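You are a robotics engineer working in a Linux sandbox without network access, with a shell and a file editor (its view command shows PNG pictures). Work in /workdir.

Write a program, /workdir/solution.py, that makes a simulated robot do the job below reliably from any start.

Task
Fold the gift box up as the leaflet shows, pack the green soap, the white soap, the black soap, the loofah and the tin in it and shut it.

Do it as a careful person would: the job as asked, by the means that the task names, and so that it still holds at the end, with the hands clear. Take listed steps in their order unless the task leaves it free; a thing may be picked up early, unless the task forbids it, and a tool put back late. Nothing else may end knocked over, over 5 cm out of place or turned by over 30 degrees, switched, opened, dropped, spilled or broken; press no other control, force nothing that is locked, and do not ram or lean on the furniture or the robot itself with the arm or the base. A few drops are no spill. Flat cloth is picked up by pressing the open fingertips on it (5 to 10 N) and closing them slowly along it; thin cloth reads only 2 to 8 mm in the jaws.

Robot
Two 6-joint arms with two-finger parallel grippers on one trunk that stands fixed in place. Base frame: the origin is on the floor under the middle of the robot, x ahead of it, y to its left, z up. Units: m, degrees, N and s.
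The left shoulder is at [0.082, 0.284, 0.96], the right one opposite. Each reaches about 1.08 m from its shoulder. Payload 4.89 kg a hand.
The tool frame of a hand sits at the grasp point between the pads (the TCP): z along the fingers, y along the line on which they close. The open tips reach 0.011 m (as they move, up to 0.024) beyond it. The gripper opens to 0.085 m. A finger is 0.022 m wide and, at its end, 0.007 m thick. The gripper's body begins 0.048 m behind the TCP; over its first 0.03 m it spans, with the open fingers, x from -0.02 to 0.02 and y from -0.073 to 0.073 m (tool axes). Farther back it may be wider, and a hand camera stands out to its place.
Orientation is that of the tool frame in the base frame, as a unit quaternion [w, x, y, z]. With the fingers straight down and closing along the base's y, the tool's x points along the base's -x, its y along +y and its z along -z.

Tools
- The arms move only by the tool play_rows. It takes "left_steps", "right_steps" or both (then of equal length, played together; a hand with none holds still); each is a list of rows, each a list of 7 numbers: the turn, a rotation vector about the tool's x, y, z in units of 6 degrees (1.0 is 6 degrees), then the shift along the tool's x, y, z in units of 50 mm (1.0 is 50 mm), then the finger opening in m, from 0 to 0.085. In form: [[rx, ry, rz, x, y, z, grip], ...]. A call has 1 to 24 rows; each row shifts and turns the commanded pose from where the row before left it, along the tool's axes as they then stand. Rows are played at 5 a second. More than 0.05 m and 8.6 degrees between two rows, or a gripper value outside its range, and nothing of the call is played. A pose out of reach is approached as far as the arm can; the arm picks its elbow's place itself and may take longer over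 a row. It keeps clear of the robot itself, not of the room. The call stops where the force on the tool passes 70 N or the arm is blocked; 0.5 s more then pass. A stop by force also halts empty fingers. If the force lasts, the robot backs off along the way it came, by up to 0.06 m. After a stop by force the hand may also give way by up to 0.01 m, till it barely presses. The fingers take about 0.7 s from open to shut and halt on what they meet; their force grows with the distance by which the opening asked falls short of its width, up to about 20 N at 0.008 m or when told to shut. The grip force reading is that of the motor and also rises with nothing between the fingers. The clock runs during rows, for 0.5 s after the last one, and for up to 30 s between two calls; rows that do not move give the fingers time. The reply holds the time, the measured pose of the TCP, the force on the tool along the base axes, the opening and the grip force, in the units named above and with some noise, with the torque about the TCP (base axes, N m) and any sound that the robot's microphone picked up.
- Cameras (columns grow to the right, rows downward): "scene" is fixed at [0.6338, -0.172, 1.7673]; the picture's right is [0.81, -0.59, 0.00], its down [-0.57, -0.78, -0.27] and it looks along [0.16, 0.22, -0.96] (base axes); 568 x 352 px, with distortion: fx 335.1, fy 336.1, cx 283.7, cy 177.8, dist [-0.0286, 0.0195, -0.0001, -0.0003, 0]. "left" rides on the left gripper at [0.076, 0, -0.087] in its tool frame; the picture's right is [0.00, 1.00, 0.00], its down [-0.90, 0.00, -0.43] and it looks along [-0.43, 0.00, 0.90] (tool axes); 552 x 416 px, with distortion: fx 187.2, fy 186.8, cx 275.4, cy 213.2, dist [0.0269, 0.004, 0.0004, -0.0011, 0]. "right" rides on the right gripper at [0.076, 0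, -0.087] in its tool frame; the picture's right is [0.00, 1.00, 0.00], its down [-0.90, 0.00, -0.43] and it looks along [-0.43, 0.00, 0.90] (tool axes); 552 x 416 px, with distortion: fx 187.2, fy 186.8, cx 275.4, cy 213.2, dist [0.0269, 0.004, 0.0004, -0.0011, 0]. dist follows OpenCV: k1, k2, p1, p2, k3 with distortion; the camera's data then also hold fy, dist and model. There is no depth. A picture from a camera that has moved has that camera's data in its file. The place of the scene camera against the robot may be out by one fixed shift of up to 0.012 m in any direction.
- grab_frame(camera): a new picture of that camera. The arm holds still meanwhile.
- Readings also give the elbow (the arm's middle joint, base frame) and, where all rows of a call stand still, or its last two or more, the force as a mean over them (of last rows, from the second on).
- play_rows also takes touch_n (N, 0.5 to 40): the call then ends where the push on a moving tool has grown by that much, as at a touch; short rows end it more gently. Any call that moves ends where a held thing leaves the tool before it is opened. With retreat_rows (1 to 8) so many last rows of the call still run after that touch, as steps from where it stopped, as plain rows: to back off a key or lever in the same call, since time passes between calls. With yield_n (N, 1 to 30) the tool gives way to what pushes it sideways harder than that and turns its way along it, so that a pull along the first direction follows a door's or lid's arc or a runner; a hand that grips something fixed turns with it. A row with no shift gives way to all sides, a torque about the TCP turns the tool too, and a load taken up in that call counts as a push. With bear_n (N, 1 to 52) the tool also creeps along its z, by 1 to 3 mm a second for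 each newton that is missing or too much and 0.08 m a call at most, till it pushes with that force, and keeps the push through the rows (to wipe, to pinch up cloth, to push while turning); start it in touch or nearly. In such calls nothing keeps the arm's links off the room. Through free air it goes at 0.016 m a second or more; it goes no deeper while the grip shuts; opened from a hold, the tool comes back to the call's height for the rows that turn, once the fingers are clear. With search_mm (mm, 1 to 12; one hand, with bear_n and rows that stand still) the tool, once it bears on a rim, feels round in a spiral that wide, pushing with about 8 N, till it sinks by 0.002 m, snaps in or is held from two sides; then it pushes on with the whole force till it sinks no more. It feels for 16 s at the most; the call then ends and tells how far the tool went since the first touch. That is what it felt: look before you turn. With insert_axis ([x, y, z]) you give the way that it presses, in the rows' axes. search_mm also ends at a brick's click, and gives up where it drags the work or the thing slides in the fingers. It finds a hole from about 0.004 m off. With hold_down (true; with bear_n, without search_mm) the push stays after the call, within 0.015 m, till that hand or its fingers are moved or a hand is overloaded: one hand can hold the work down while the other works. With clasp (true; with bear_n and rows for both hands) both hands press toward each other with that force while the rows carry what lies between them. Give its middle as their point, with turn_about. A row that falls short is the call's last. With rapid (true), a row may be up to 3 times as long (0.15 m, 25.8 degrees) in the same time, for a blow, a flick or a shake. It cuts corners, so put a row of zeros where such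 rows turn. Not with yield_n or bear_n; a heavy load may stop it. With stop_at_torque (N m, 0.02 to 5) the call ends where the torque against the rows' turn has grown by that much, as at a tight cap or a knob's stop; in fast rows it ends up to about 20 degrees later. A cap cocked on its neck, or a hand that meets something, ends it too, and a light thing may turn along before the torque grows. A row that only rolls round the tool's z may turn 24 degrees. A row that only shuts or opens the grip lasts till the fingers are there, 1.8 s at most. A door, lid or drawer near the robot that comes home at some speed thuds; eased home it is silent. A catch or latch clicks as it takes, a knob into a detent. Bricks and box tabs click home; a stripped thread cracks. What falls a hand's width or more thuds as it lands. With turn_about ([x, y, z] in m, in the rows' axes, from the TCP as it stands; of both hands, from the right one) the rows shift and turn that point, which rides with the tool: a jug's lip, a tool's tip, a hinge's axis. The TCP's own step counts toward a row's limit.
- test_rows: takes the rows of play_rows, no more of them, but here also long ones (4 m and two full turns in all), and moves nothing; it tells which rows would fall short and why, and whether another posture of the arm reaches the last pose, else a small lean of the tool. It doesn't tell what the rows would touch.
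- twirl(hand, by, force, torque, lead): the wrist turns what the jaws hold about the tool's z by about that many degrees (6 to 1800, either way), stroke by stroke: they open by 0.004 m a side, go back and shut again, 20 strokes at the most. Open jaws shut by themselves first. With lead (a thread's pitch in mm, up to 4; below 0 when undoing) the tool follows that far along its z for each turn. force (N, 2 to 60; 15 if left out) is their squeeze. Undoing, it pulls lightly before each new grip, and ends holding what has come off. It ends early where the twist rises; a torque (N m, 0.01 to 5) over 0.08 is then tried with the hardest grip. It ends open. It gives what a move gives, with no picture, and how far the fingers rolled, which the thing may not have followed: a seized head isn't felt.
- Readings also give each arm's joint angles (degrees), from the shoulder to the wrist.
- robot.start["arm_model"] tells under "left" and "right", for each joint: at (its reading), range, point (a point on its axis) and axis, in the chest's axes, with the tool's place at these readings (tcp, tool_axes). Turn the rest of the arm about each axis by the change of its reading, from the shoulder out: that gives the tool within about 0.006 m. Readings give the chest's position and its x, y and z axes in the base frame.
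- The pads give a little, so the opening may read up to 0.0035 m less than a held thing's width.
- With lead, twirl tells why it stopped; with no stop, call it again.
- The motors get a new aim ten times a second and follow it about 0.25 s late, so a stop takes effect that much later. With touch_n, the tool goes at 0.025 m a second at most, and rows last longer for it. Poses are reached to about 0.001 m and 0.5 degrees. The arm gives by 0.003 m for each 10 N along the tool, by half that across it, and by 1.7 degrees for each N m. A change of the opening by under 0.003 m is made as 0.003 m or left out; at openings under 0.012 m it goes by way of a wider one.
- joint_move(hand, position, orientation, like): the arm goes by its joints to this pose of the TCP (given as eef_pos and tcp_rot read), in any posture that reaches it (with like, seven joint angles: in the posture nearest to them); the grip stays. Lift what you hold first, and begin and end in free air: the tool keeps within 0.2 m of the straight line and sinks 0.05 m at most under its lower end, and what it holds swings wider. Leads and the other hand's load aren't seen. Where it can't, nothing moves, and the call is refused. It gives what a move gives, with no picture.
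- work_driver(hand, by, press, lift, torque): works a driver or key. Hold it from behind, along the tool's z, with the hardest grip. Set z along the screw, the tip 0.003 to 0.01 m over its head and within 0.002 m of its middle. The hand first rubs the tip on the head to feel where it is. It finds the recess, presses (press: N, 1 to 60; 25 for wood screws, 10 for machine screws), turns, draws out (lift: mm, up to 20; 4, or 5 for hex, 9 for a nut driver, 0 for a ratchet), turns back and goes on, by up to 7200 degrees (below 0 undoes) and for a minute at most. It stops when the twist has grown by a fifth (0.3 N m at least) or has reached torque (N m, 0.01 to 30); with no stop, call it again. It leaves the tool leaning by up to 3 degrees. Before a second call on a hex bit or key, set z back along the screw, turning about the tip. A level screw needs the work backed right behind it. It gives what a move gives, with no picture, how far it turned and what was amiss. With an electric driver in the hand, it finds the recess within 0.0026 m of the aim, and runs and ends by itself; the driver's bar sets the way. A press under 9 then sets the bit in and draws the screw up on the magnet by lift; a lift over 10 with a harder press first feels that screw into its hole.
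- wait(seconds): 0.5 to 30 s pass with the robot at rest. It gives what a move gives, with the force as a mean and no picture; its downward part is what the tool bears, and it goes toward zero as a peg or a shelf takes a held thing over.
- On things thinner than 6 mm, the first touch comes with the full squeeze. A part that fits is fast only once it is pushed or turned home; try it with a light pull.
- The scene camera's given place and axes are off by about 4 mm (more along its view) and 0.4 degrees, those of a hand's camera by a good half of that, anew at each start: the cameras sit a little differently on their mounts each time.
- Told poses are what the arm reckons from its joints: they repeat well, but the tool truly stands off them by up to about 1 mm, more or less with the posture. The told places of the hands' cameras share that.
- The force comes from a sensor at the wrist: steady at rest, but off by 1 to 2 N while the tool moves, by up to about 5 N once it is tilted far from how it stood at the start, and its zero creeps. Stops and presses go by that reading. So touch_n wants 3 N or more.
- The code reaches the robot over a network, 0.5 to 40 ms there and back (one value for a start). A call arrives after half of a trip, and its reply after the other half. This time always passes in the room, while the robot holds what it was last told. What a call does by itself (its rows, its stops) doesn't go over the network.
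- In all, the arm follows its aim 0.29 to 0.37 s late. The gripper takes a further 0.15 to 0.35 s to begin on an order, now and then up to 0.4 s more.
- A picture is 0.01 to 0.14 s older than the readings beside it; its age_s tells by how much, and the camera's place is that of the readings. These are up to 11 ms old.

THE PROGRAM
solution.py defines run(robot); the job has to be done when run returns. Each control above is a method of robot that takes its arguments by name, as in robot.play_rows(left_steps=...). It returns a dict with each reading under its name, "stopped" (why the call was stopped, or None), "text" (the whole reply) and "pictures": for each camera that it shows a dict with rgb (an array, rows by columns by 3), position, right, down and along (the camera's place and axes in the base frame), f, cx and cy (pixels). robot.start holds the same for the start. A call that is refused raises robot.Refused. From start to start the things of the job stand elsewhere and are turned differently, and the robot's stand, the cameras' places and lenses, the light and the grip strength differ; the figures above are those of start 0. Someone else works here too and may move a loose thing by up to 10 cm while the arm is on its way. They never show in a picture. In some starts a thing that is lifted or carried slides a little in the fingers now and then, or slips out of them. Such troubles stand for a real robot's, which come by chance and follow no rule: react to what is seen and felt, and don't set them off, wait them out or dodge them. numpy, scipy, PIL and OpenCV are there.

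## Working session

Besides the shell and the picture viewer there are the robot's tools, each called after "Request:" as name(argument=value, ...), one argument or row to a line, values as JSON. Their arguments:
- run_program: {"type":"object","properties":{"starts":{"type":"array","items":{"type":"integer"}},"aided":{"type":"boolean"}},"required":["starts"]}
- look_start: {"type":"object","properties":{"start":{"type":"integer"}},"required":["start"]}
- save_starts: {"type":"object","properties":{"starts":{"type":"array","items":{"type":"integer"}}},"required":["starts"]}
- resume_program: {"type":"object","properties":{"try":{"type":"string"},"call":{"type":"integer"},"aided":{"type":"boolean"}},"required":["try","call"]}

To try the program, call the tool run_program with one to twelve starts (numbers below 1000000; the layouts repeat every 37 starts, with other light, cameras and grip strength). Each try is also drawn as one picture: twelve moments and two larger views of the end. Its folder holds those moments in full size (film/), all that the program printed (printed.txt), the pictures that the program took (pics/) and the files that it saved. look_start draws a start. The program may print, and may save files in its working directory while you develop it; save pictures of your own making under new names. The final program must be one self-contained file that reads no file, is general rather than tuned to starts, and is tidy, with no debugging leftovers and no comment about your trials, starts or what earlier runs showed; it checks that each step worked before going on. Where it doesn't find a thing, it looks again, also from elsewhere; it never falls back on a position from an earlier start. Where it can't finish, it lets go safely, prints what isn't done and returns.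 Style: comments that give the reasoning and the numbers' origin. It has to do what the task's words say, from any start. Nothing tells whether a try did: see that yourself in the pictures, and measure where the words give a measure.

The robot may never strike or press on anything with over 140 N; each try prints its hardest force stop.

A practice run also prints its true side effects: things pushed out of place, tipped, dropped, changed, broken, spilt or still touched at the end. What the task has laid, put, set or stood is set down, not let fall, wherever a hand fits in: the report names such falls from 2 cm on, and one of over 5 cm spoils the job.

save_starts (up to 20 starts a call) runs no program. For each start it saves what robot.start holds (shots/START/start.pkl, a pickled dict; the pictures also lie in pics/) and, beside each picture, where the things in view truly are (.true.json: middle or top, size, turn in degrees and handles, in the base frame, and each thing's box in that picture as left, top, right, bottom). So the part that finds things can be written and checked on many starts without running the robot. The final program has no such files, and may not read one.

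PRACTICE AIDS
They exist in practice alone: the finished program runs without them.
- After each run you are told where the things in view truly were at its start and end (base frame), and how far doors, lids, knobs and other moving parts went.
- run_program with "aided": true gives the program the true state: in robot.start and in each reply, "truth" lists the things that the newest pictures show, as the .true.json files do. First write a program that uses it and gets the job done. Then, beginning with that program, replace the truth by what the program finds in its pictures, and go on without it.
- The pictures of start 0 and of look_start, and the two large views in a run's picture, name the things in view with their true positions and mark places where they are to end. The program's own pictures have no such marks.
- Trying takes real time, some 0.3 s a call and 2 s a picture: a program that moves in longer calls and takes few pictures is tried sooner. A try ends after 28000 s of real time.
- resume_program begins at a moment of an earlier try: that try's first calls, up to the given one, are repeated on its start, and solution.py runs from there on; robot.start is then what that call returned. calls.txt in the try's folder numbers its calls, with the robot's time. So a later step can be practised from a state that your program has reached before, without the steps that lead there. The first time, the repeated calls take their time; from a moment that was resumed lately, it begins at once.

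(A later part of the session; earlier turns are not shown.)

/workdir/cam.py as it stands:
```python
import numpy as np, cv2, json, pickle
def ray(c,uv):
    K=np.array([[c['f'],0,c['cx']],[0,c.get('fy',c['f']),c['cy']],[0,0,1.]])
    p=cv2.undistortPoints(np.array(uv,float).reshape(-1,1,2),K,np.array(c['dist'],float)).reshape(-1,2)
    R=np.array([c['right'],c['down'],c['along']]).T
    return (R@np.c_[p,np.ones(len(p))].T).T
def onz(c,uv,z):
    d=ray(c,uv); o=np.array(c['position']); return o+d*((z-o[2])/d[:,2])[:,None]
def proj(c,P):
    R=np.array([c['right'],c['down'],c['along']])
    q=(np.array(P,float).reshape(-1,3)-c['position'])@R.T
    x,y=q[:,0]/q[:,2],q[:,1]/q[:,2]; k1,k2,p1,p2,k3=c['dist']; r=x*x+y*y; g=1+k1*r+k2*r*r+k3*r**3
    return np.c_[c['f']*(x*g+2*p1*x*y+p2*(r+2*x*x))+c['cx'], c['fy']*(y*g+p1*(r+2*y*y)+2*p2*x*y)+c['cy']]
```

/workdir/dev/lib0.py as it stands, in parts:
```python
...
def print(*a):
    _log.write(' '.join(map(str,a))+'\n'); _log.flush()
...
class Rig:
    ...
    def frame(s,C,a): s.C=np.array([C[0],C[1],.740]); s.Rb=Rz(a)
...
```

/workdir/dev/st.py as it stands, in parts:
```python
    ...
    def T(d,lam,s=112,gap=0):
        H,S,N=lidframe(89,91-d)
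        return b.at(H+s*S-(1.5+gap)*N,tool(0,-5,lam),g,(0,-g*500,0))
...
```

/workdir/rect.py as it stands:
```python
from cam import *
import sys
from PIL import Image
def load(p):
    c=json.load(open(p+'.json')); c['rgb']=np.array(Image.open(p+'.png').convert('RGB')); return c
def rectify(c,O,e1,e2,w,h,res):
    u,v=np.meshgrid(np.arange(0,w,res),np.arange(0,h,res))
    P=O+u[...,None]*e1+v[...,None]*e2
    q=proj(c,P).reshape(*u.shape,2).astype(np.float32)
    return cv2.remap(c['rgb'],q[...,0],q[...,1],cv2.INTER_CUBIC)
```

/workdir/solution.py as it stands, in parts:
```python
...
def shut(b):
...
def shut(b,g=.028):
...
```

View /workdir/pics/a.png

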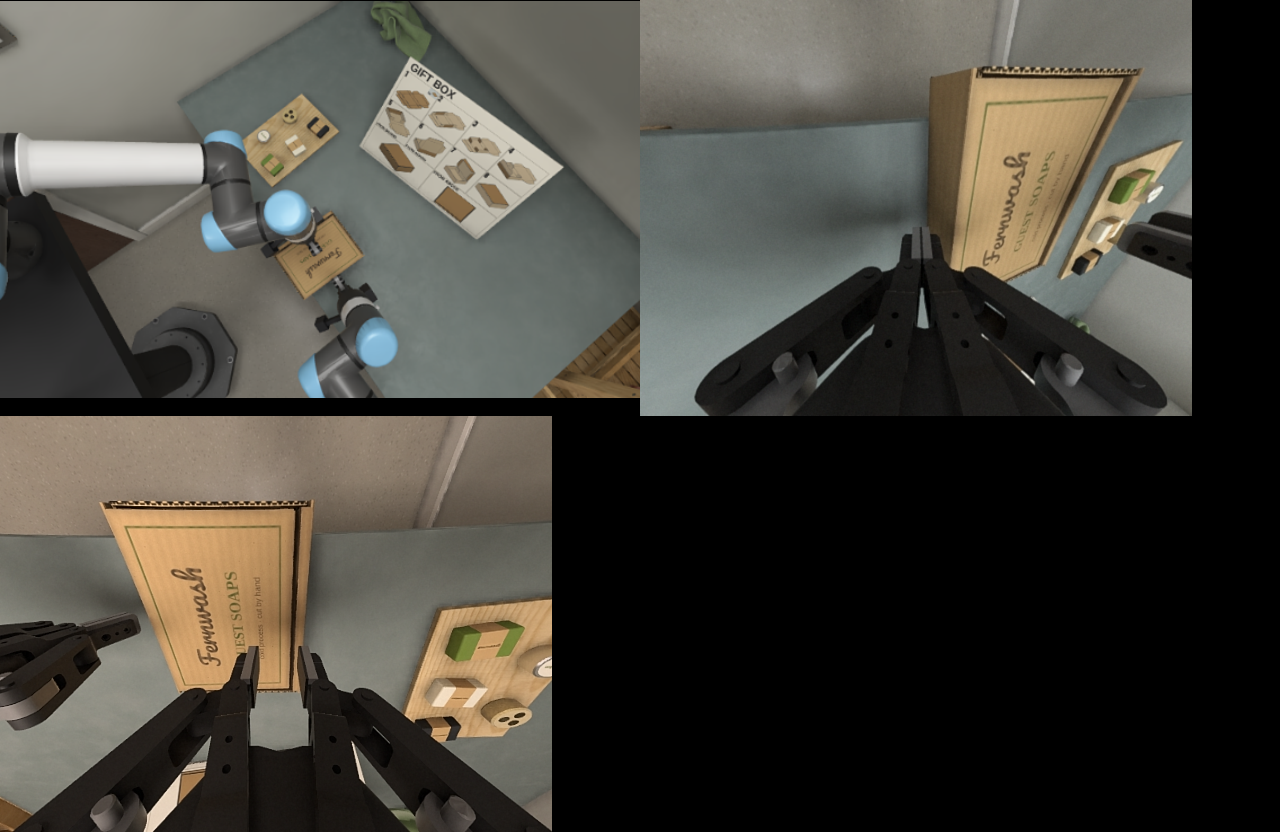

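```bash
cd /workdir; for r in 031 032 033; do sed -n '/^def run/,$p' runs/${r}_start0/solution.py; done; sed 's/ e=([^)]*)//g; s/LBE.*RS=90//' runs/031_start0/log.txt | cut -c1-150; python3 - <<'E'
from PIL import Image
m=Image.new('RGB',(6*284,4*176+2*208))
for i in range(24):
    m.paste(Image.open('shots/%d/pics/000_scene.png'%i).resize((284,176)),(284*(i%6),176*(i//6)))
for i in range(12):
    m.paste(Image.open('shots/%d/pics/000_%s.png'%(i,'right')).resize((276,208)),(284*(i%6),704+208*(i//6)))
m.save('pics/a.png')
E
```

```text
def run(robot):
    b=Rig(robot); b.frame((0.6942,-0.0614),-.19); h='left'
    O=lambda v,z,g:b.at([0,v,z],tool(),g,(0,g*500,0))
    b.go(h,O(73.5,14,.036),O(73.5,11,.032),O(73.5,8,.028),O(73.5,5,.024),rest=3); b.grab(h); b.show('low',h)
    p=O(73.5,5,.024)[0]
    o=b.move(h,p,g=0.); b.grab(h); b.show('shut',h); print(snd(o))
    for k in range(4):
        p=p+[0,.001,.002]
        o=b.move(h,p,g=0.,rest=2); b.grab(h); b.show('lift',h); print(snd(o))
    for k in range(3):
        p=p+[0,.002,.001]
        o=b.move(h,p,g=0.,rest=2); b.grab(h); b.show('push',h); print(snd(o))
    b.wait(3); b.show('dwell','left')
    b.move('left',b.cmd['left'][0],g=.04,rest=0); b.sync('left'); b.shift('left',[0,0,.08])
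    look(b); b.show('end')
def run(robot):
    b=Rig(robot); look(b); h='left'
    print(robot.start['text']); print(list(robot.start))
    R=tool(0,0,8)
    b.go(h,b.at([0,66,90],R),b.at([0,66,56],R),rest=2)
    for z in (48,45,42,39,36):
        o=b.go(h,b.at([0,66,z],R),rest=2); b.grab(h); b.show('z%d'%z,h)
    b.wait(8); b.show('dwell',h)
    b.go(h,b.at([0,66,100],R),rest=2)
    look(b); b.show('end'); b.wait(10); look(b); b.show('end')
def run(robot):
    b=Rig(robot); look(b)
    unpin(b,'right',.09); b.go('right',b.at([-60,-120,120],tool(0,-20,-15)))
    pin(b,'left',(0,5),tool(0,-10,30))
    back_up(b); 
    b.go('right',b.at([-190,-150,200],tool(0,-40,-15))); look(b); b.show('up')
    wing(b,-1); look(b); b.show('w1')
    b.go('right',b.at([0,-250,260],tool(0,0,-35),.06))
    wing(b,1); look(b); b.show('w2')
   !! stopped in row 5 (left hand): the held thing left the tool; the commanded pose is now the measured one
low      #2 t=173 l p=(0.3,60.0,7.4) F=(1.0,-0.4,1.0) w=26.2 | FW=90 IW=57  WT=98 | box [-0.  0.  1.] 180.0 0
shut     #4 t=175 l p=(0.2,61.4,7.3) F=(-0.5,2.2,5.9) w=24.3 | FW=89 IW=63  WT=95 | box [-0.  0.  1.] 180.0 0
([], 18.9)
lift     #6 t=176 l p=(0.2,61.9,7.3) F=(-0.9,0.2,2.5) w=23.2 | FW=89 IW=68  WT=92 | box [-0.  0.  1.] 180.0 0
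([], 17.2)
lift     #8 t=178 l p=(0.4,63.7,7.5) F=(-1.6,1.5,-4.2) w=20.5 | FW=89 IW=81  WT=83 | box [-0.  0.  1.] 180.0 0
([], 15.9)
lift     #10 t=180 l p=(0.7,65.2,8.3) F=(-1.4,3.3,-5.8) w=16.0 | FW=89 IW=96  WT=75 | box [-0.  0.  2.] 180.0 0
([], 15.8)
lift     #12 t=181 l p=(0.3,65.9,9.8) F=(0.9,1.6,-8.1) w=14.8 | BW=1 FW=89 IW=100  WT=72 | box [-0.  0.  3.] 180.0 1
([], 12.4)
push     #14 t=183 l p=(0.1,68.1,10.5) F=(-0.8,0.8,-9.3) w=9.1 | BW=1 FW=90 IW=109  WT=71 | box [-0.  0.  3.] 180.0 1
([], 16.6)
push     #16 t=184 l p=(0.2,68.1,10.8) F=(-0.3,-2.2,-9.9) w=9.1 | BW=1 FW=90 IW=109  WT=71 | box [-0.  0.  3.] 180.0 1
([], 16.6)
push     #18 t=186 l p=(-0.5,68.7,11.7) F=(0.3,-9.0,-13.2) w=9.5 | BW=2 FW=90 IW=109  WT=71 | box [-0.  0.  3.] -180.0 2
([], 17.6)
dwell    #19 t=189 l p=(-0.4,69.2,11.8) F=(0.3,-7.2,-12.2) w=9.5 | BW=2 FW=90 IW=109  WT=71 | box [-0.  1.  3.] -180.0 2
frame [ 0.6938 -0.0602] 0.0 n 5 res 0.0004
end      #24 t=192 | FW=90 IW=102  WT=76 | box [0. 0. 1.] -180.0 0
```

View /workdir/pics/a.png

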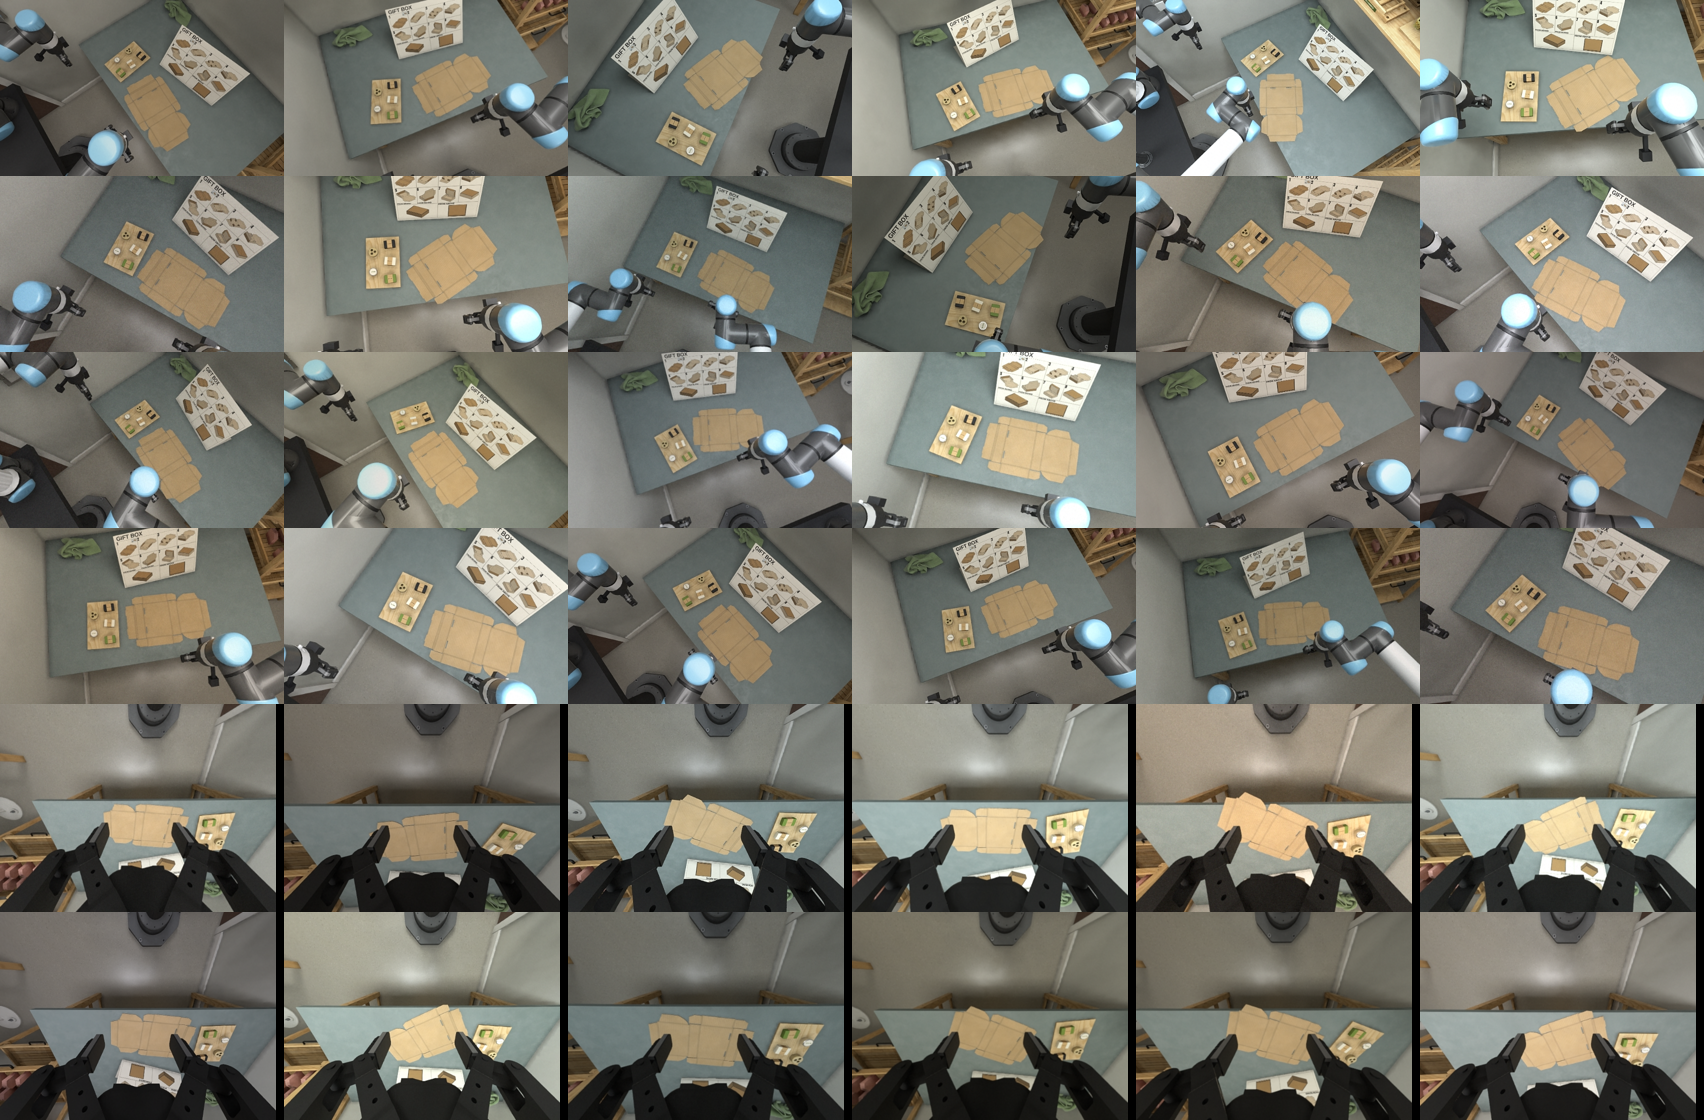

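```bash
cd /workdir; python3 - <<'E'
import json,glob,numpy as np
for d in sorted(glob.glob('runs/0[01]*'))[:13]:
    for f in sorted(glob.glob(d+'/pics/*.json')):
        c=json.load(open(f))
        if 'scene' in f or '000_' in f: continue
        if c['position'][2]<1.08 and int(d[5:8])<6: print(f[5:],np.round(c['position'],3),np.round(c['along'],2))
E
python3 -c "
import json;d=json.load(open('/workdir/shots/0/pics/000_scene.true.json'));print([ (t['name'],t.get('centre'),t.get('size')) for t in (d if isinstance(d,list) else d['things'])][:30])" | cut -c1-1500
```

```text
003_start0/pics/002_right.json [ 0.704 -0.1    0.948] [ 0.43 -0.   -0.9 ]
003_start0/pics/004_right.json [0.744 0.05  0.908] [ 0.43 -0.   -0.9 ]
003_start0/pics/007_right.json [ 0.745 -0.101  0.908] [ 0.44  0.   -0.9 ]
003_start0/pics/009_right.json [ 0.743 -0.251  0.908] [ 0.43 -0.   -0.9 ]
003_start0/pics/013_right.json [ 0.968 -0.096  1.006] [ 0.97  0.22 -0.08]
003_start0/pics/015_right.json [ 0.969 -0.09   1.006] [ 0.97  0.22 -0.08]
003_start0/pics/017_right.json [ 0.969 -0.09   1.006] [ 0.97  0.22 -0.08]
003_start0/pics/019_right.json [ 0.969 -0.09   1.006] [ 0.97  0.22 -0.08]
003_start0/pics/021_right.json [ 0.971 -0.094  1.004] [ 0.97  0.22 -0.07]
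003_start0/pics/023_right.json [ 0.979 -0.112  0.995] [ 0.97  0.22 -0.07]
003_start0/pics/026_right.json [ 0.98  -0.114  0.992] [ 0.97  0.22 -0.07]
003_start0/pics/028_right.json [ 0.978 -0.111  0.99 ] [ 0.97  0.22 -0.07]
003_start0/pics/030_right.json [ 0.978 -0.107  0.989] [ 0.97  0.22 -0.07]
004_start0/pics/011_left.json [0.717 0.04  0.825] [ 0.62 -0.38 -0.69]
004_start0/pics/013_right.json [ 0.548 -0.062  0.852] [ 0.44  0.12 -0.89]
004_start0/pics/026_right.json [ 0.584 -0.065  0.89 ] [ 0.44  0.12 -0.89]
005_start0/pics/003_right.json [ 0.55  -0.043  0.882] [ 0.43 -0.04 -0.9 ]
005_start0/pics/022_right.json [ 0.586 -0.046  0.892] [ 0.43 -0.04 -0.9 ]
[('gift box', [0.791, -0.045, 0.741], [0.193, 0.143, 0.003]), ('green soap', [0.744, 0.23, 0.758], [0.056, 0.04, 0.018]), ('gift box inside', None, [0.166, 0.106]), ('white soap', [0.831, 0.239, 0.758], [0.056, 0.04, 0.018]), ('black soap', [0.919, 0.248, 0.758], [0.056, 0.04, 0.018]), ('loofah', [0.873, 0.326, 0.758], [0.046, 0.046, 0.019]), ('tin', [0.773, 0.317, 0.758], [0.039, 0.039, 0.018]), ('gift box right back ear', [0.664, -0.127, 0.741], None), ('gift box right lid wing', [0.665, -0.22, 0.741], None), ('gift box right side', [0.672, -0.034, 0.741], None), ('goods board', [0.827, 0.277, 0.744], [0.17, 0.26, 0.009]), ('gift box back wall', [0.782, -0.139, 0.741], None), ('gift box right front ear', [0.682, 0.062, 0.741], None), ('gift box lid', [0.774, -0.228, 0.741], None), ('gift box lid flap', [0.766, -0.312, 0.741], None)]
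```

```bash
mkdir -p /workdir/src; cd /workdir; cat > dev/ov.py <<'E'
import sys; sys.path.insert(0,'/workdir')
from rect import *
a=np.radians(-5.2); e1=np.array([np.cos(a),np.sin(a),0]); e2=np.array([-np.sin(a),np.cos(a),0]); C=np.array([.791,-.045,.743])
ims=[]
for n,(v0,v1) in (('004',(.04,.19)),('007',(-.15,.04)),('009',(-.30,-.15))):
    c=load('/workdir/runs/003_start0/pics/%s_right'%n)
    ims.append(rectify(c,C-.155*e1+v1*e2,-e2,e1,v1-v0-1e-9,.2-1e-9,1/3200))
m=np.hstack(ims); 
for v in range(-300,191,10):
    x=int((190-v)*3.2); cv2.line(m,(x,0),(x,12 if v%50==0 else 5),(255,0,0),1)
    if v%50==0: cv2.putText(m,str(v),(x-12,26),0,.4,(255,0,0))
for u in range(-150,41,10):
    y=int((u+155)*3.2); cv2.line(m,(0,y),(12 if u%50==0 else 5,y),(255,0,0),1)
    if u%50==0: cv2.putText(m,str(u),(14,y+4),0,.4,(255,0,0))
Image.fromarray(m).save('/workdir/pics/a.png')
E
python3 dev/ov.py
```

```text
(no output)
```

View /workdir/pics/a.png

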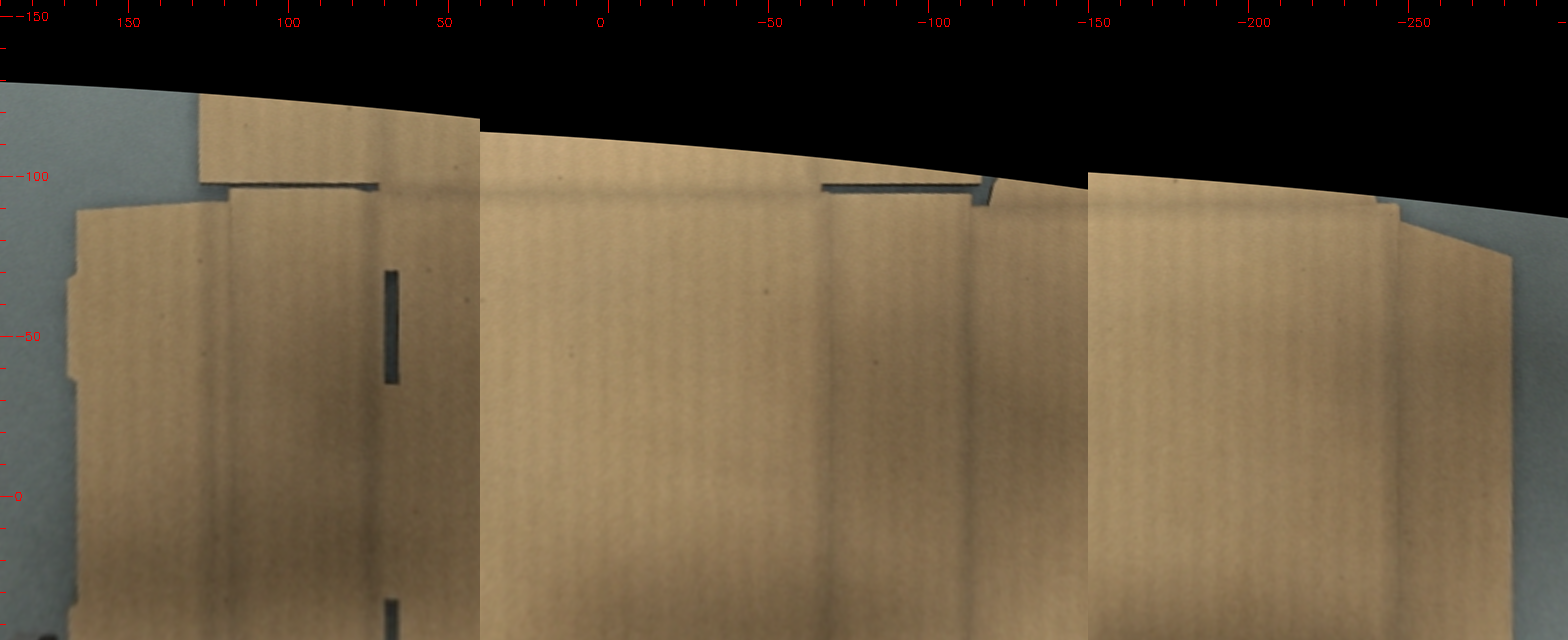

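```bash
cd /workdir; cat > src/a.py <<'E'
"""Fold the flat gift box as its leaflet shows, pack the five goods into it and shut it.

Lengths are in mm and angles in degrees; metres appear only at the robot's interface.
The box frame lies on the table under the middle of the box floor: u runs along the long
walls, away from the robot, v toward the front wall and z upward.
"""
import re
from collections import namedtuple

import cv2
import numpy as np
from scipy.optimize import least_squares
from scipy.spatial.transform import Rotation

HANDS = ('left', 'right')
U, V, UP = np.eye(3)


class Trouble(Exception):
    """A step did not work, so the job cannot go on."""


def turn(axis, angle):
    return Rotation.from_rotvec(np.radians(angle) * np.asarray(axis, float)).as_matrix()


def cos_sin(angle):
    return np.cos(np.radians(angle)), np.sin(np.radians(angle))


def unit(vector):
    return vector / np.linalg.norm(vector, axis=-1, keepdims=True)


# ---------------------------------------------------------------------------- the box

# The die-cut, measured from pictures of the flat blank. Each panel hangs on its parent by a
# crease through `hinge`; `out` points from that crease to the panel's free edge.
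Panel = namedtuple('Panel', 'parent hinge out outline')
CARD = 3.0          # thickness; the creases turn about the card's mid-plane
HALF_U, HALF_V = 96.6, 71.6     # the creases round the box floor
WALL = 45.0         # from a wall's crease to its top
EAR_V, EAR_TOP = 68.3, HALF_U + WALL
LID_V, LID = -HALF_V - WALL, 133.0
FLAP_V, WING_U = LID_V - LID, 92.0
SIDES = {'near': -1, 'far': 1}


def die_cut():
    def across(parent, v, out, *half):
        return Panel(parent, (0, v), (0, out), list(half) + [(-u, w) for u, w in half[::-1]])

    panels = {
        'floor': across(None, 0, 1, (HALF_U, -HALF_V), (HALF_U, HALF_V)),
        'front wall': across('floor', HALF_V, 1, (HALF_U, HALF_V), (HALF_U, 116.5)),
        'wall top': across('front wall', 116.5, 1, (92, 116.5), (92, 123.3)),
        'inner wall': across('wall top', 123.3, 1, (92, 123.3), (89, 164), (68, 164),
                             (67, 166.5), (37, 166.5), (36, 164)),
        'back wall': across('floor', -HALF_V, -1, (HALF_U, -HALF_V), (HALF_U, LID_V)),
        'lid': across('back wall', LID_V, -1, (WING_U, LID_V), (WING_U, FLAP_V)),
        'flap': across('lid', FLAP_V, -1, (87, FLAP_V), (75, -286))}
    for side, sign in SIDES.items():
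        def beside(parent, hinge, out, *outline):
            return Panel(parent, hinge, out, [(sign * u, v) for u, v in outline])

        wall = side + ' side'
        panels[wall] = beside('floor', (sign * HALF_U, 0), (sign, 0), (HALF_U, -EAR_V),
                              (EAR_TOP, -EAR_V), (EAR_TOP, EAR_V), (HALF_U, EAR_V))
        for end, way, tip in (('front', 1, 126), ('back', -1, 119.5)):
            panels[f'{side} {end} ear'] = beside(
                wall, (0, way * EAR_V), (0, way), (99, way * EAR_V), (140, way * EAR_V),
                (140, way * (tip - 18)), (131, way * tip), (99, way * tip))
        panels[side + ' wing'] = beside('lid', (sign * WING_U, 0), (sign, 0), *[
            (WING_U + r, LID_V - s) for s, r in
            ((6, 0), (10, 13), (14, 18), (20, 23.5), (30, 30), (45, 37), (112, 37), (126, 0))])
    return panels


PANELS = die_cut()


def fold(angles):
    """Each panel's (turn, shift) from the flat blank to the box frame, at these crease angles."""
    placed = {'floor': (np.eye(3), np.zeros(3))}
    for name, (parent, hinge, out, _) in list(PANELS.items())[1:]:
        axes, shift = placed[parent]
        bend = turn((out[1], -out[0], 0), angles.get(name, 0))
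        pivot = np.array([*hinge, CARD / 2])
        placed[name] = axes @ bend, axes @ (pivot - bend @ pivot) + shift
    return placed


class Box:
    """Where the box stands and how far each of its creases is folded."""

    def __init__(self, origin, yaw, angles=()):
        self.origin, self.yaw = np.array(origin, float), yaw
        self.axes = turn(UP, yaw)
        self.angles = dict(angles)

    def world(self, points):
        return np.asarray(points, float) @ self.axes.T + self.origin

    def local(self, points):
        return (np.asarray(points, float) - self.origin) @ self.axes

    def slabs(self):
        """Per panel, the outline of its two faces in the base frame."""
        return {name: self.world(np.array(
            [[(*corner, z) for corner in PANELS[name].outline] for z in (0, CARD)]) @ axes.T + shift)
            for name, (axes, shift) in fold(self.angles).items()}
E
cat > src/b.py <<'E'


# ---------------------------------------------------------------------------- seeing

class View:
    """A picture with its camera. `mount` is the error of the camera's stated place: a shift
    and a small turn in the camera's own axes, shared by all views of that camera."""

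    def __init__(self, picture, camera, mount):
        self.camera, self.mount = camera, mount
        self.place = 1000 * np.array(picture['position'])
        self.axes = np.array([picture['right'], picture['down'], picture['along']])
        self.focal = np.array([picture['f'], picture.get('fy', picture['f'])])
        self.centre = np.array([picture['cx'], picture['cy']])
        self.lens = picture.get('dist', [0] * 5)
        self.rgb = picture['rgb'].astype(np.float32)
        red, _, blue = cv2.split(cv2.GaussianBlur(self.rgb, (0, 0), 0.6))
        # Warmth sets brown card apart from the bluish table and the grey floor, in shade too.
        self.warmth = (red - blue) / (red + blue + 20)
        self.light = (red + blue) / np.percentile(red + blue, 75)

    def project(self, points, mount=None):
        mount = self.mount if mount is None else mount
        seen = (points - self.place) @ self.axes.T - mount[:3]
        seen = seen + np.cross(np.radians(mount[3:]), seen)
        x, y = (seen[..., i] / np.maximum(seen[..., 2], 1) for i in (0, 1))
        k1, k2, p1, p2, k3 = self.lens
        r = np.minimum(x * x + y * y, 4)        # the lens model holds only within the picture
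        radial = 1 + r * (k1 + r * (k2 + r * k3))
        bent = (x * radial + 2 * p1 * x * y + p2 * (r + 2 * x * x),
                y * radial + 2 * p2 * x * y + p1 * (r + 2 * y * y))
        return np.stack(bent, -1) * self.focal + self.centre


def sample(image, pixels):
    """The image at a 2-D array of (column, row); zero outside."""
    return cv2.remap(image, pixels.astype(np.float32), None, cv2.INTER_LINEAR)


def grid(x_range, y_range, z, pitch):
    x, y = np.meshgrid(np.arange(*x_range, pitch), np.arange(*y_range, pitch))
    return np.stack([x, y, np.full(x.shape, z)], -1).astype(float)


def paint(shape, polygons):
    mask = np.zeros(shape[:2], np.uint8)
    for polygon in polygons:
        cv2.fillPoly(mask, [np.round(16 * polygon.clip(-3000, 3000)).astype(np.int32)], 1, shift=4)
    return mask


WORKSPACE = (540, 1100), (-620, 620)
DARK = 0.33         # the grippers are darker than this share of a picture's bright parts


def search_blank(view, table_z):
    """The flat blank's rough place: the turn and shift at which its outline covers most card
    while a rim round it covers most table. Also gives the share of them that agrees."""
    pitch = 4
    ground = grid(*WORKSPACE, table_z, pitch)
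    pixels = view.project(ground)
    warmth, lit = sample(view.warmth, pixels), sample(view.light, pixels) > DARK
    if lit.mean() < 0.1:
        return None, 0
    table = np.percentile(warmth[lit], 20)
    card = (np.clip((warmth - table - 0.17) / 0.05, -1, 1) * lit).astype(np.float32)
    best, middle = (-1, None), 80
    for yaw in range(-180, 180, 3):
        inside = paint((2 * middle + 1,) * 2, [slab[1, :, :2] / pitch + middle
                                               for slab in Box((0, 0, 0), yaw).slabs().values()])
        rim = cv2.dilate(inside, np.ones((9, 9), np.uint8)) - inside
        template = (0.6 * inside / inside.sum() - 0.4 * rim / rim.sum()).astype(np.float32)
        score = cv2.filter2D(card, -1, template, borderType=cv2.BORDER_CONSTANT)
        if score.max() > best[0]:
            best = score.max(), Box(ground[np.unravel_index(score.argmax(), score.shape)], yaw)
    return best[1], best[0]


def rim_samples():
    """Points every 5 mm along all panels' edges: panel index, place and direction when flat."""
    rows = []
    for index, panel in enumerate(PANELS.values()):
        corners = np.array([(*corner, 0.0) for corner in panel.outline])
        for a, b in zip(corners, np.roll(corners, -1, 0)):
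            count = int(np.linalg.norm(b - a) / 5)
            rows += [(index, a + (b - a) * (i + 1) / (count + 1), unit(b - a)) for i in range(count)]
    return [np.array(column) for column in zip(*rows)]


RIM_PANEL, RIM_POINT, RIM_ALONG = rim_samples()
Marks = namedtuple('Marks', 'panel point pixel normal found')


def carry(box, panel, points):
    """Points of the flat blank, each on its panel, in the base frame."""
    axes, shifts = (np.array(part)[panel] for part in zip(*fold(box.angles).values()))
    return box.world(np.einsum('nij,nj->ni', axes, points) + shifts)


def outline_marks(view, box, reach):
    """Where the view shows the box's outline, sought within `reach` pixels of the model's."""
    faces = [view.project(slab) for slab in box.slabs().values()]
    covered = paint(view.rgb.shape, [face for pair in faces for face in pair]).astype(np.float32)
    covered = cv2.morphologyEx(covered, cv2.MORPH_CLOSE, np.ones((5, 5), np.uint8))
    under, over, ahead = (view.project(carry(box, RIM_PANEL, RIM_POINT + offset))
                          for offset in (0, CARD * UP, RIM_ALONG))
    normal = unit(ahead - under + 1e-9) @ [[0, 1], [-1, 0]]
    middle = (under + over) / 2
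    beside = sample(covered, middle[:, None] + normal[:, None] * np.array([[4.0], [-4.0]]))
    normal[beside[:, 0] > beside[:, 1]] *= -1
    # Of a cut edge's two rims, the one that lies farther out in the picture is the outline.
    upper = (np.sum((over - under) * normal, 1) > 0)[:, None]
    pixel, point = np.where(upper, over, under), RIM_POINT + upper * CARD * UP

    def profile(image, offsets):
        return sample(image, pixel[:, None] + normal[:, None] * np.array(offsets, float)[:, None])

    height, width = covered.shape
    usable = ((profile(covered, [1.8, 3, 5]).max(1) < 0.5) & (profile(covered, [-3])[:, 0] > 0.5)
              & (profile(view.light, [3, 5]).min(1) > DARK)
              & (pixel > 8).all(1) & (pixel < [width - 8, height - 8]).all(1))
    offsets = np.arange(-reach, reach + 0.1, 0.25)
    drop = profile(view.warmth, offsets - 1.25) - profile(view.warmth, offsets + 1.25)
    drop[profile(view.light, offsets + 3) < DARK] = 0
    # The edge is the middle of the strongest drop in warmth, the nearer of two like ones.
    peak = (drop * (1 - 0.3 * np.abs(offsets) / reach)).argmax(1)
    height = drop[np.arange(len(peak)), peak]
    weight = np.maximum(drop - 0.6 * height[:, None], 0) * (np.abs(offsets - offsets[peak, None]) < 2)
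    offset = weight @ offsets / (weight.sum(1) + 1e-9)
    found = (height > 0.07) & (np.abs(offsets[peak]) < reach - 0.3)
    return Marks(*(part[usable] for part in
                   (RIM_PANEL, point, pixel + normal * offset[:, None], normal, found)))


def fit_box(views, box, loose=None, calibrate=False, height=0.01, reaches=(14, 8, 4, 3)):
    """The box that best fits the outline in the views, and per panel how many outline points
    were looked for and how many of them lie within 1.2 pixels of it.

    `loose` gives the creases to fit with their doubt in degrees, `height` the doubt in the
    table's height. With `calibrate` the cameras' mounts are fitted too."""
    loose = loose or {}
    mounts = {view.camera: view.mount for view in views} if calibrate else {}
    # The mounts' doubts are those of the robot's data sheet.
    doubt = np.array([50, 50, height, 20, *loose.values()] + [
        scale * part for camera in mounts for scale in [1 if camera == 'scene' else 0.55]
        for part in [8 if camera == 'scene' else 4] * 3 + [0.4] * 3])
    prior = np.array([*box.origin, box.yaw, *(box.angles.get(name, 0) for name in loose)]
                     + [0] * 6 * len(mounts))

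    def unpack(state):
        values = prior + state * doubt
        angles = {**box.angles, **dict(zip(loose, values[4:]))}
        return Box(values[:3], values[3], angles), dict(zip(mounts, values[4 + len(loose):].reshape(-1, 6)))

    def misses(state):
        trial, errors = unpack(state)
        points = np.split(carry(trial, np.concatenate([m.panel for m in marks]), np.concatenate(
            [m.point for m in marks])), np.cumsum([len(m.panel) for m in marks])[:-1])
        return np.concatenate([
            np.sum((view.project(part, errors.get(view.camera)) - m.pixel) * m.normal, 1)
            for view, m, part in zip(views, marks, points)])

    state = np.concatenate([np.zeros(4 + len(loose)), *mounts.values()])
    state[4 + len(loose):] /= doubt[4 + len(loose):]
    for reach in reaches:
        marks = [outline_marks(view, unpack(state)[0], reach) for view in views]
        found, scale = np.concatenate([m.found for m in marks]), reach / 8
        # arcsinh caps the pull of marks that caught some other edge.
        state = least_squares(lambda s: np.concatenate(
            [0.6 * np.arcsinh(misses(s)[found] / scale), s]), state, max_nfev=8).x
        for camera, error in unpack(state)[1].items():
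            mounts[camera][:] = error
    panel = np.concatenate([m.panel for m in marks])
    agrees = found & (np.abs(misses(state)) < 1.2)
    return unpack(state)[0], {name: (np.sum(panel == i), np.sum(agrees[panel == i]))
                              for i, name in enumerate(PANELS)}


def share(support, *names):
    """The share of the outline points of these panels (or of all) that the pictures bear out."""
    sought, agreeing = np.sum([support[name] for name in names or support], 0)
    return agreeing / max(sought, 8)
E
cat > dev/t1.py <<'E'
import pickle,json,time,sys
exec(open('/workdir/src/a.py').read()+open('/workdir/src/b.py').read())
np.set_printoptions(suppress=True,precision=1,linewidth=200)
for i in range(37):
    S=pickle.load(open('/workdir/shots/%d/start.pkl'%i,'rb')); T=json.load(open('/workdir/shots/%d/pics/000_scene.true.json'%i)); T=T if isinstance(T,list) else T['things']
    t=[x for x in T if x['name']=='gift box'][0]
    t0=time.time(); v=View(S['pictures']['scene'],'scene',np.zeros(6)); b,sc=search_blank(v,740); t1=time.time()
    b2,sup=fit_box([v],b)
    print(i,'%.2f'%sc,(b.origin-1000*np.array(t['centre']))[:2],round((b.yaw-t['yaw'])%360-180,1),(b2.origin-1000*np.array(t['centre']))[:2],round((b2.yaw-t['yaw'])%360-180,1),'%.2f'%share(sup),'%.1f %.1f'%(t1-t0,time.time()-t1),end=' ; ' if i%2==0 else '\n')
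E
python3 dev/t1.py
```

```text
0 0.93 [13. -3.] -1.0 [10.4 -5.3] -0.1 1.00 0.4 0.1 ; 1 0.94 [ 0. 11.] -1.0 [-1.1  9.7] 0.1 0.80 0.4 0.1
2 0.93 [-4. -8.] 1.0 [-2.2 -6.8] -0.0 1.00 0.4 0.1 ; 3 0.89 [17. -2.] -1.0 [15.6 -1.5] 0.3 0.90 0.4 0.1
4 0.91 [9. 7.] 1.0 [11.6  4.7] -0.3 0.93 0.4 0.1 ; 5 0.91 [ 4. 16.] 1.0 [ 3.7 16.1] 0.1 0.95 0.4 0.1
6 0.93 [  3. -19.] 0.0 [  2.5 -19. ] -1.0 1.00 0.4 0.1 ; 7 0.94 [4. 4.] 0.0 [4.3 4. ] -0.2 0.87 0.4 0.1
8 0.90 [  9. -10.] 1.0 [  6.8 -11.3] 0.5 0.78 0.4 0.1 ; 9 0.94 [ 14. -12.] -1.0 [ 11.2 -13.5] -0.4 0.80 0.4 0.1
10 0.83 [  9. -12.] 1.0 [  7.1 -11.7] 0.5 0.71 0.4 0.1 ; 11 0.93 [ 15. -12.] 0.0 [ 14.3 -13.7] -0.4 0.88 0.4 0.1
12 0.89 [ 5. -4.] 0.0 [ 6.2 -6.3] 0.1 0.70 0.4 0.1 ; 13 0.89 [ -2. -11.] 1.0 [ -0.6 -12.8] 0.1 0.82 0.4 0.1
14 0.89 [-3. 11.] -1.0 [-5.  11.5] 0.5 0.78 0.4 0.1 ; 15 0.93 [ 3. 15.] 1.0 [ 3.3 16.9] 0.2 1.00 0.4 0.1
16 0.93 [15. -5.] -1.0 [11.9 -6. ] -0.4 0.87 0.4 0.1 ; 17 0.90 [-2.  3.] -1.0 [-5.6  0.9] 0.7 0.70 0.4 0.1
18 0.93 [-12.  -2.] -1.0 [-11.1  -1.1] -0.3 1.00 0.4 0.1 ; 19 0.90 [12. -2.] 2.0 [13.  -2.3] 0.7 0.76 0.4 0.1
20 0.93 [-9. -4.] -1.0 [-10.   -1.9] 0.1 1.00 0.4 0.1 ; 21 0.93 [ 7. -7.] 1.0 [ 5.2 -7.2] -0.2 0.87 0.4 0.1
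22 0.86 [ 2. 25.] 0.0 [ 2.5 25.6] -0.0 0.84 0.4 0.1 ; 23 0.92 [-4. 19.] -1.0 [-5.5 18.4] 0.2 0.82 0.4 0.1
24 0.91 [ 9. 18.] 1.0 [10.3 18.6] -0.1 0.98 0.4 0.1 ; 25 0.92 [6. 3.] 0.0 [4.9 5.4] -0.5 0.98 0.4 0.1
26 0.92 [-4. 12.] -1.0 [-7.4 10.6] -0.1 0.86 0.4 0.1 ; 27 0.90 [ 4. 13.] 0.0 [ 2.2 13.1] 0.5 0.97 0.4 0.1
28 0.94 [-11.   2.] -1.0 [-12.    0.6] -0.2 0.84 0.4 0.1 ; 29 0.94 [ 3. -1.] 1.0 [ 3.7 -2.7] 0.9 0.83 0.4 0.1
30 0.92 [-7. -6.] 1.0 [-7.1 -6.2] 0.2 0.98 0.4 0.1 ; 31 0.89 [-7. -6.] 2.0 [-7.9 -7.5] 0.5 0.76 0.4 0.1
32 0.82 [ 6. -4.] -1.0 [ 4.1 -7.1] 0.1 0.69 0.4 0.1 ; 33 0.90 [-9.  2.] 0.0 [-9.7  3.3] -0.8 0.99 0.4 0.1
34 0.92 [-8. 11.] 1.0 [-6.6 11.1] 0.3 1.00 0.4 0.1 ; 35 0.93 [2. 7.] 0.0 [-0.8  8.9] 0.6 1.00 0.4 0.1
36 0.94 [4. 9.] -1.0 [2.1 9.9] -0.6 0.86 0.4 0.1 ; 
```

```bash
cd /workdir; cat > src/c.py <<'E'


# ---------------------------------------------------------------------------- moving

Pose = namedtuple('Pose', 'place axes grip')
DOWN = np.diag([-1.0, 1.0, -1.0])
OPEN = 85.0
TIP_CORNERS = np.array([[x, y, 0] for x in (-11, 11) for y in (-4, 4)], float)


def tool(yaw=0, lean_u=0, lean_v=0):
    """Fingers down and closing along v, then turned by `yaw`, with the wrist leant to u and v."""
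    return turn(U, -lean_v) @ turn(V, lean_u) @ turn(UP, yaw) @ DOWN


def aimed(along, camera_side):
    """The tool's axes with the fingers along one direction and the camera toward another."""
    z = unit(along)
    x = unit(camera_side - z * (camera_side @ z))
    return np.column_stack([x, np.cross(z, x), z])


def tip_reach(grip):
    """How far the tips stand beyond the TCP: the fingers swing on 57.5 mm links, from the
    data sheet's 11 mm when open to its 24 mm when shut."""
    return np.sqrt(57.5 ** 2 - (grip / 2 - 5.7) ** 2) - 33


class Arms:
    """Both arms, led through absolute poses; keeps the commanded poses that rows start from."""

    def __init__(self, robot):
        self.robot, self.reading = robot, dict(robot.start)
        self.aim = {hand: self.pose(hand) for hand in HANDS}

    def pose(self, hand):
        w, x, y, z = self.reading[hand + '_tcp_rot']
        return Pose(1000 * np.array(self.reading[hand + '_eef_pos']),
                    Rotation.from_quat([x, y, z, w]).as_matrix(),
                    np.clip(1000 * self.reading[hand + '_grip_width'], 0, OPEN))

    def tip(self, hand):
        place, axes, grip = self.pose(hand)
        return place + axes[:, 2] * tip_reach(grip)

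    def force(self, hand):
        return np.array(self.reading[hand + '_contact_force'])

    def resume(self, hand):
        """Go on from where the hand is: after a stop or a press that is its commanded pose."""
        self.aim[hand] = self.pose(hand)._replace(grip=self.aim[hand].grip)

    def call(self, control, **arguments):
        try:
            reply = getattr(self.robot, control)(**arguments)
        except self.robot.Refused as refusal:
            raise Trouble(f'the robot refused a move: {refusal}') from refusal
        self.reading.update(reply)
        return reply

    def wait(self, seconds):
        return self.call('wait', seconds=seconds)

    def trace(self, ways, step):
        """The ways cut into poses one row apart, both hands reaching each waypoint together."""
        path, last = [], {hand: self.aim[hand] for hand in ways}
        for index in range(max(map(len, ways.values()))):
            goal = {hand: way[min(index, len(way) - 1)] for hand, way in ways.items()}
            spin = {hand: Rotation.from_matrix(last[hand].axes.T @ goal[hand].axes).as_rotvec(True)
                    for hand in ways}
            count = int(np.ceil(max([1] + [np.linalg.norm(spin[hand]) / 8 for hand in ways] + [
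                np.linalg.norm(goal[hand].place - last[hand].place) / step for hand in ways]) - 1e-6))
            path += [{hand: Pose(last[hand].place + part * (goal[hand].place - last[hand].place),
                                 last[hand].axes @ turn(spin[hand], part), goal[hand].grip)
                      for hand in ways} for part in np.arange(1, count + 1) / count]
            last = goal
        return path

    def row(self, hand, pose):
        last, self.aim[hand] = self.aim[hand], pose
        spin = Rotation.from_matrix(last.axes.T @ pose.axes).as_rotvec(True)
        return [float(x) for x in (*spin / 6, *(pose.place - last.place) @ last.axes / 50, pose.grip / 1000)]

    def play(self, ways, step=40, rest=0, carrying=False, **options):
        """Lead the hands through their ways. Returns whether they got to the end: a touch that
        was asked for, or the loss of a carried thing, ends the way early."""
        path = self.trace(ways, step)
        path += path[-1:] * rest
        while path:
            rows, path = path[:24], path[24:]
            reply = self.call('play_rows', **options, **{
                hand + '_steps': [self.row(hand, poses[hand]) for poses in rows] for hand in ways})
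            if reply['stopped'] or 'bear_n' in options:
                for hand in ways:
                    self.resume(hand)
            if 'out of reach' in reply['text']:
                raise Trouble('a pose was out of reach')
            if not reply['stopped']:
                continue
            if 'left the tool' in reply['text']:
                if carrying:
                    return False
                # Card that slides off a finger is reported like a lost load; nothing is lost.
                left = rows[int(re.search(r'in row (\d+)', reply['text'])[1]):] + path or rows[-1:]
                path = self.trace({hand: [poses[hand] for poses in left] for hand in ways}, step)
            elif 'touch_n' in options and 'as much as was asked' in reply['text']:
                return False
            else:
                raise Trouble(f"a move was stopped: {reply['stopped']}")
        return True

    def go(self, hand, *poses, **options):
        return self.play({hand: poses}, **options)

    def shift(self, hand, by, **options):
        return self.go(hand, self.aim[hand]._replace(place=self.aim[hand].place + by), **options)

    def grip(self, hand, opening, **options):
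        """Set the jaws where the hand stands; returns the opening that they reach."""
        self.go(hand, self.aim[hand]._replace(grip=opening), **options)
        return self.pose(hand).grip
E
cat > src/d.py <<'E'


# ---------------------------------------------------------------------------- the job

TABLE_GUESS = 740.0     # a usual table height, for the first picture; it is then measured


class Job:
    def __init__(self, robot):
        self.arms = Arms(robot)
        self.go = self.arms.go
        self.mounts = {camera: np.zeros(6) for camera in ('scene', *HANDS)}
        self.box = None

    def view(self, camera):
        picture = self.arms.call('grab_frame', camera=camera)['pictures'][camera]
        return View(picture, camera, self.mounts[camera])

    def at(self, point, axes, grip=0, finger=0):
        """The pose with the fingertips at `point`, both in the box frame. With `finger` +1 or
        -1 it is the inner edge of that one fingertip instead of the middle between the two."""
        axes = self.box.axes @ axes
        return Pose(self.box.world(point) - axes @ [0, finger * grip / 2, tip_reach(grip)], axes, grip)
E
cat > src/dev.py <<'E'

# ======== dev hooks
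import pickle, time, sys, traceback
np.set_printoptions(suppress=True,precision=1,linewidth=200)
_log=open('log.txt','w')
def log(*a): _log.write(' '.join(map(str,a))+'\n'); _log.flush()
def fm(v): return '('+','.join('%.1f'%x for x in v)+')'
class D: T={}; seen=[]; n=0; k=0; pics=[]
def _note(o):
    if 'truth' in o:
        for t in o['truth']: D.T[t['name'].replace('gift box ','')]=t
        D.seen=[t['name'].replace('gift box ','') for t in o['truth']]
_call=Arms.call
def call(s,control,**k):
    o=_call(s,control,**k); D.n+=1; _note(o)
    if control=='grab_frame': D.pics.append((k['camera'],o['pictures'][k['camera']],o.get('truth')))
    ex=[l for l in o['text'].split('\n') if l and not l.startswith(('stops so far','time_s','left_','right_','chest','left joints','right joints'))]
    if ex and control!='grab_frame' and not ('touch_n' in k and 'as much as was asked' in o['text']): log('   !! #%d'%D.n,' '.join(ex)[:160])
    return o
Arms.call=call
def dump(tag,**k):
    pickle.dump(dict(pics=D.pics,**k),open('d%02d_%s.pkl'%(D.k,tag),'wb')); D.k+=1; D.pics=[]
E
cat > src/run.py <<'E'
def run(robot):
    j=Job(robot); _note(robot.start)
    j.box,sc=search_blank(j.view('scene'),TABLE_GUESS); b=j.box
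    j.box=Box(b.world([0,-60,0]),0)
    for (yr,yl,z,lu) in ((0,0,200,0),(90,-90,130,0),(-70,70,150,0),(0,0,110,-20)):
        j.arms.play({'right':[j.at([-20,-170,z],tool(yr,lu,-12),OPEN)],'left':[j.at([-20,170,z],tool(yl,lu,12),OPEN)]},rest=2)
        j.view('right'); j.view('left')
    j.box=b
    j.arms.play({'right':[j.at([0,-100,40],tool())],'left':[j.at([0,230,150],tool(0,0,15))]},rest=2)
    j.go('right',j.at([0,-100,12],tool()))
    j.go('right',j.at([0,-100,-8],tool()),touch_n=5,step=2); log('touch',j.arms.tip('right'),j.arms.force('right')); j.arms.wait(.5); log(j.arms.tip('right'),j.arms.force('right'))
    j.arms.shift('right',[0,0,30],rest=2); log(j.arms.force('right'))
    dump('cal',box=(b.origin,b.yaw))
E
cat > B <<'E'
#!/bin/bash
cd /workdir; if [ "$1" = final ]; then cat src/[a-h].py src/z.py > solution.py; else cat src/[a-h].py src/dev.py src/run.py > solution.py; fi; python3 -m py_compile solution.py
E
cat > L <<'E'
#!/bin/bash
for d in $(ls -d /workdir/runs/* | tail -${1:-1}); do echo == $(basename $d); cat $d/log.txt | grep -E "${2:-.}"; tail -5 $d/printed.txt; done
E
./B
```

```text
(no output)
```

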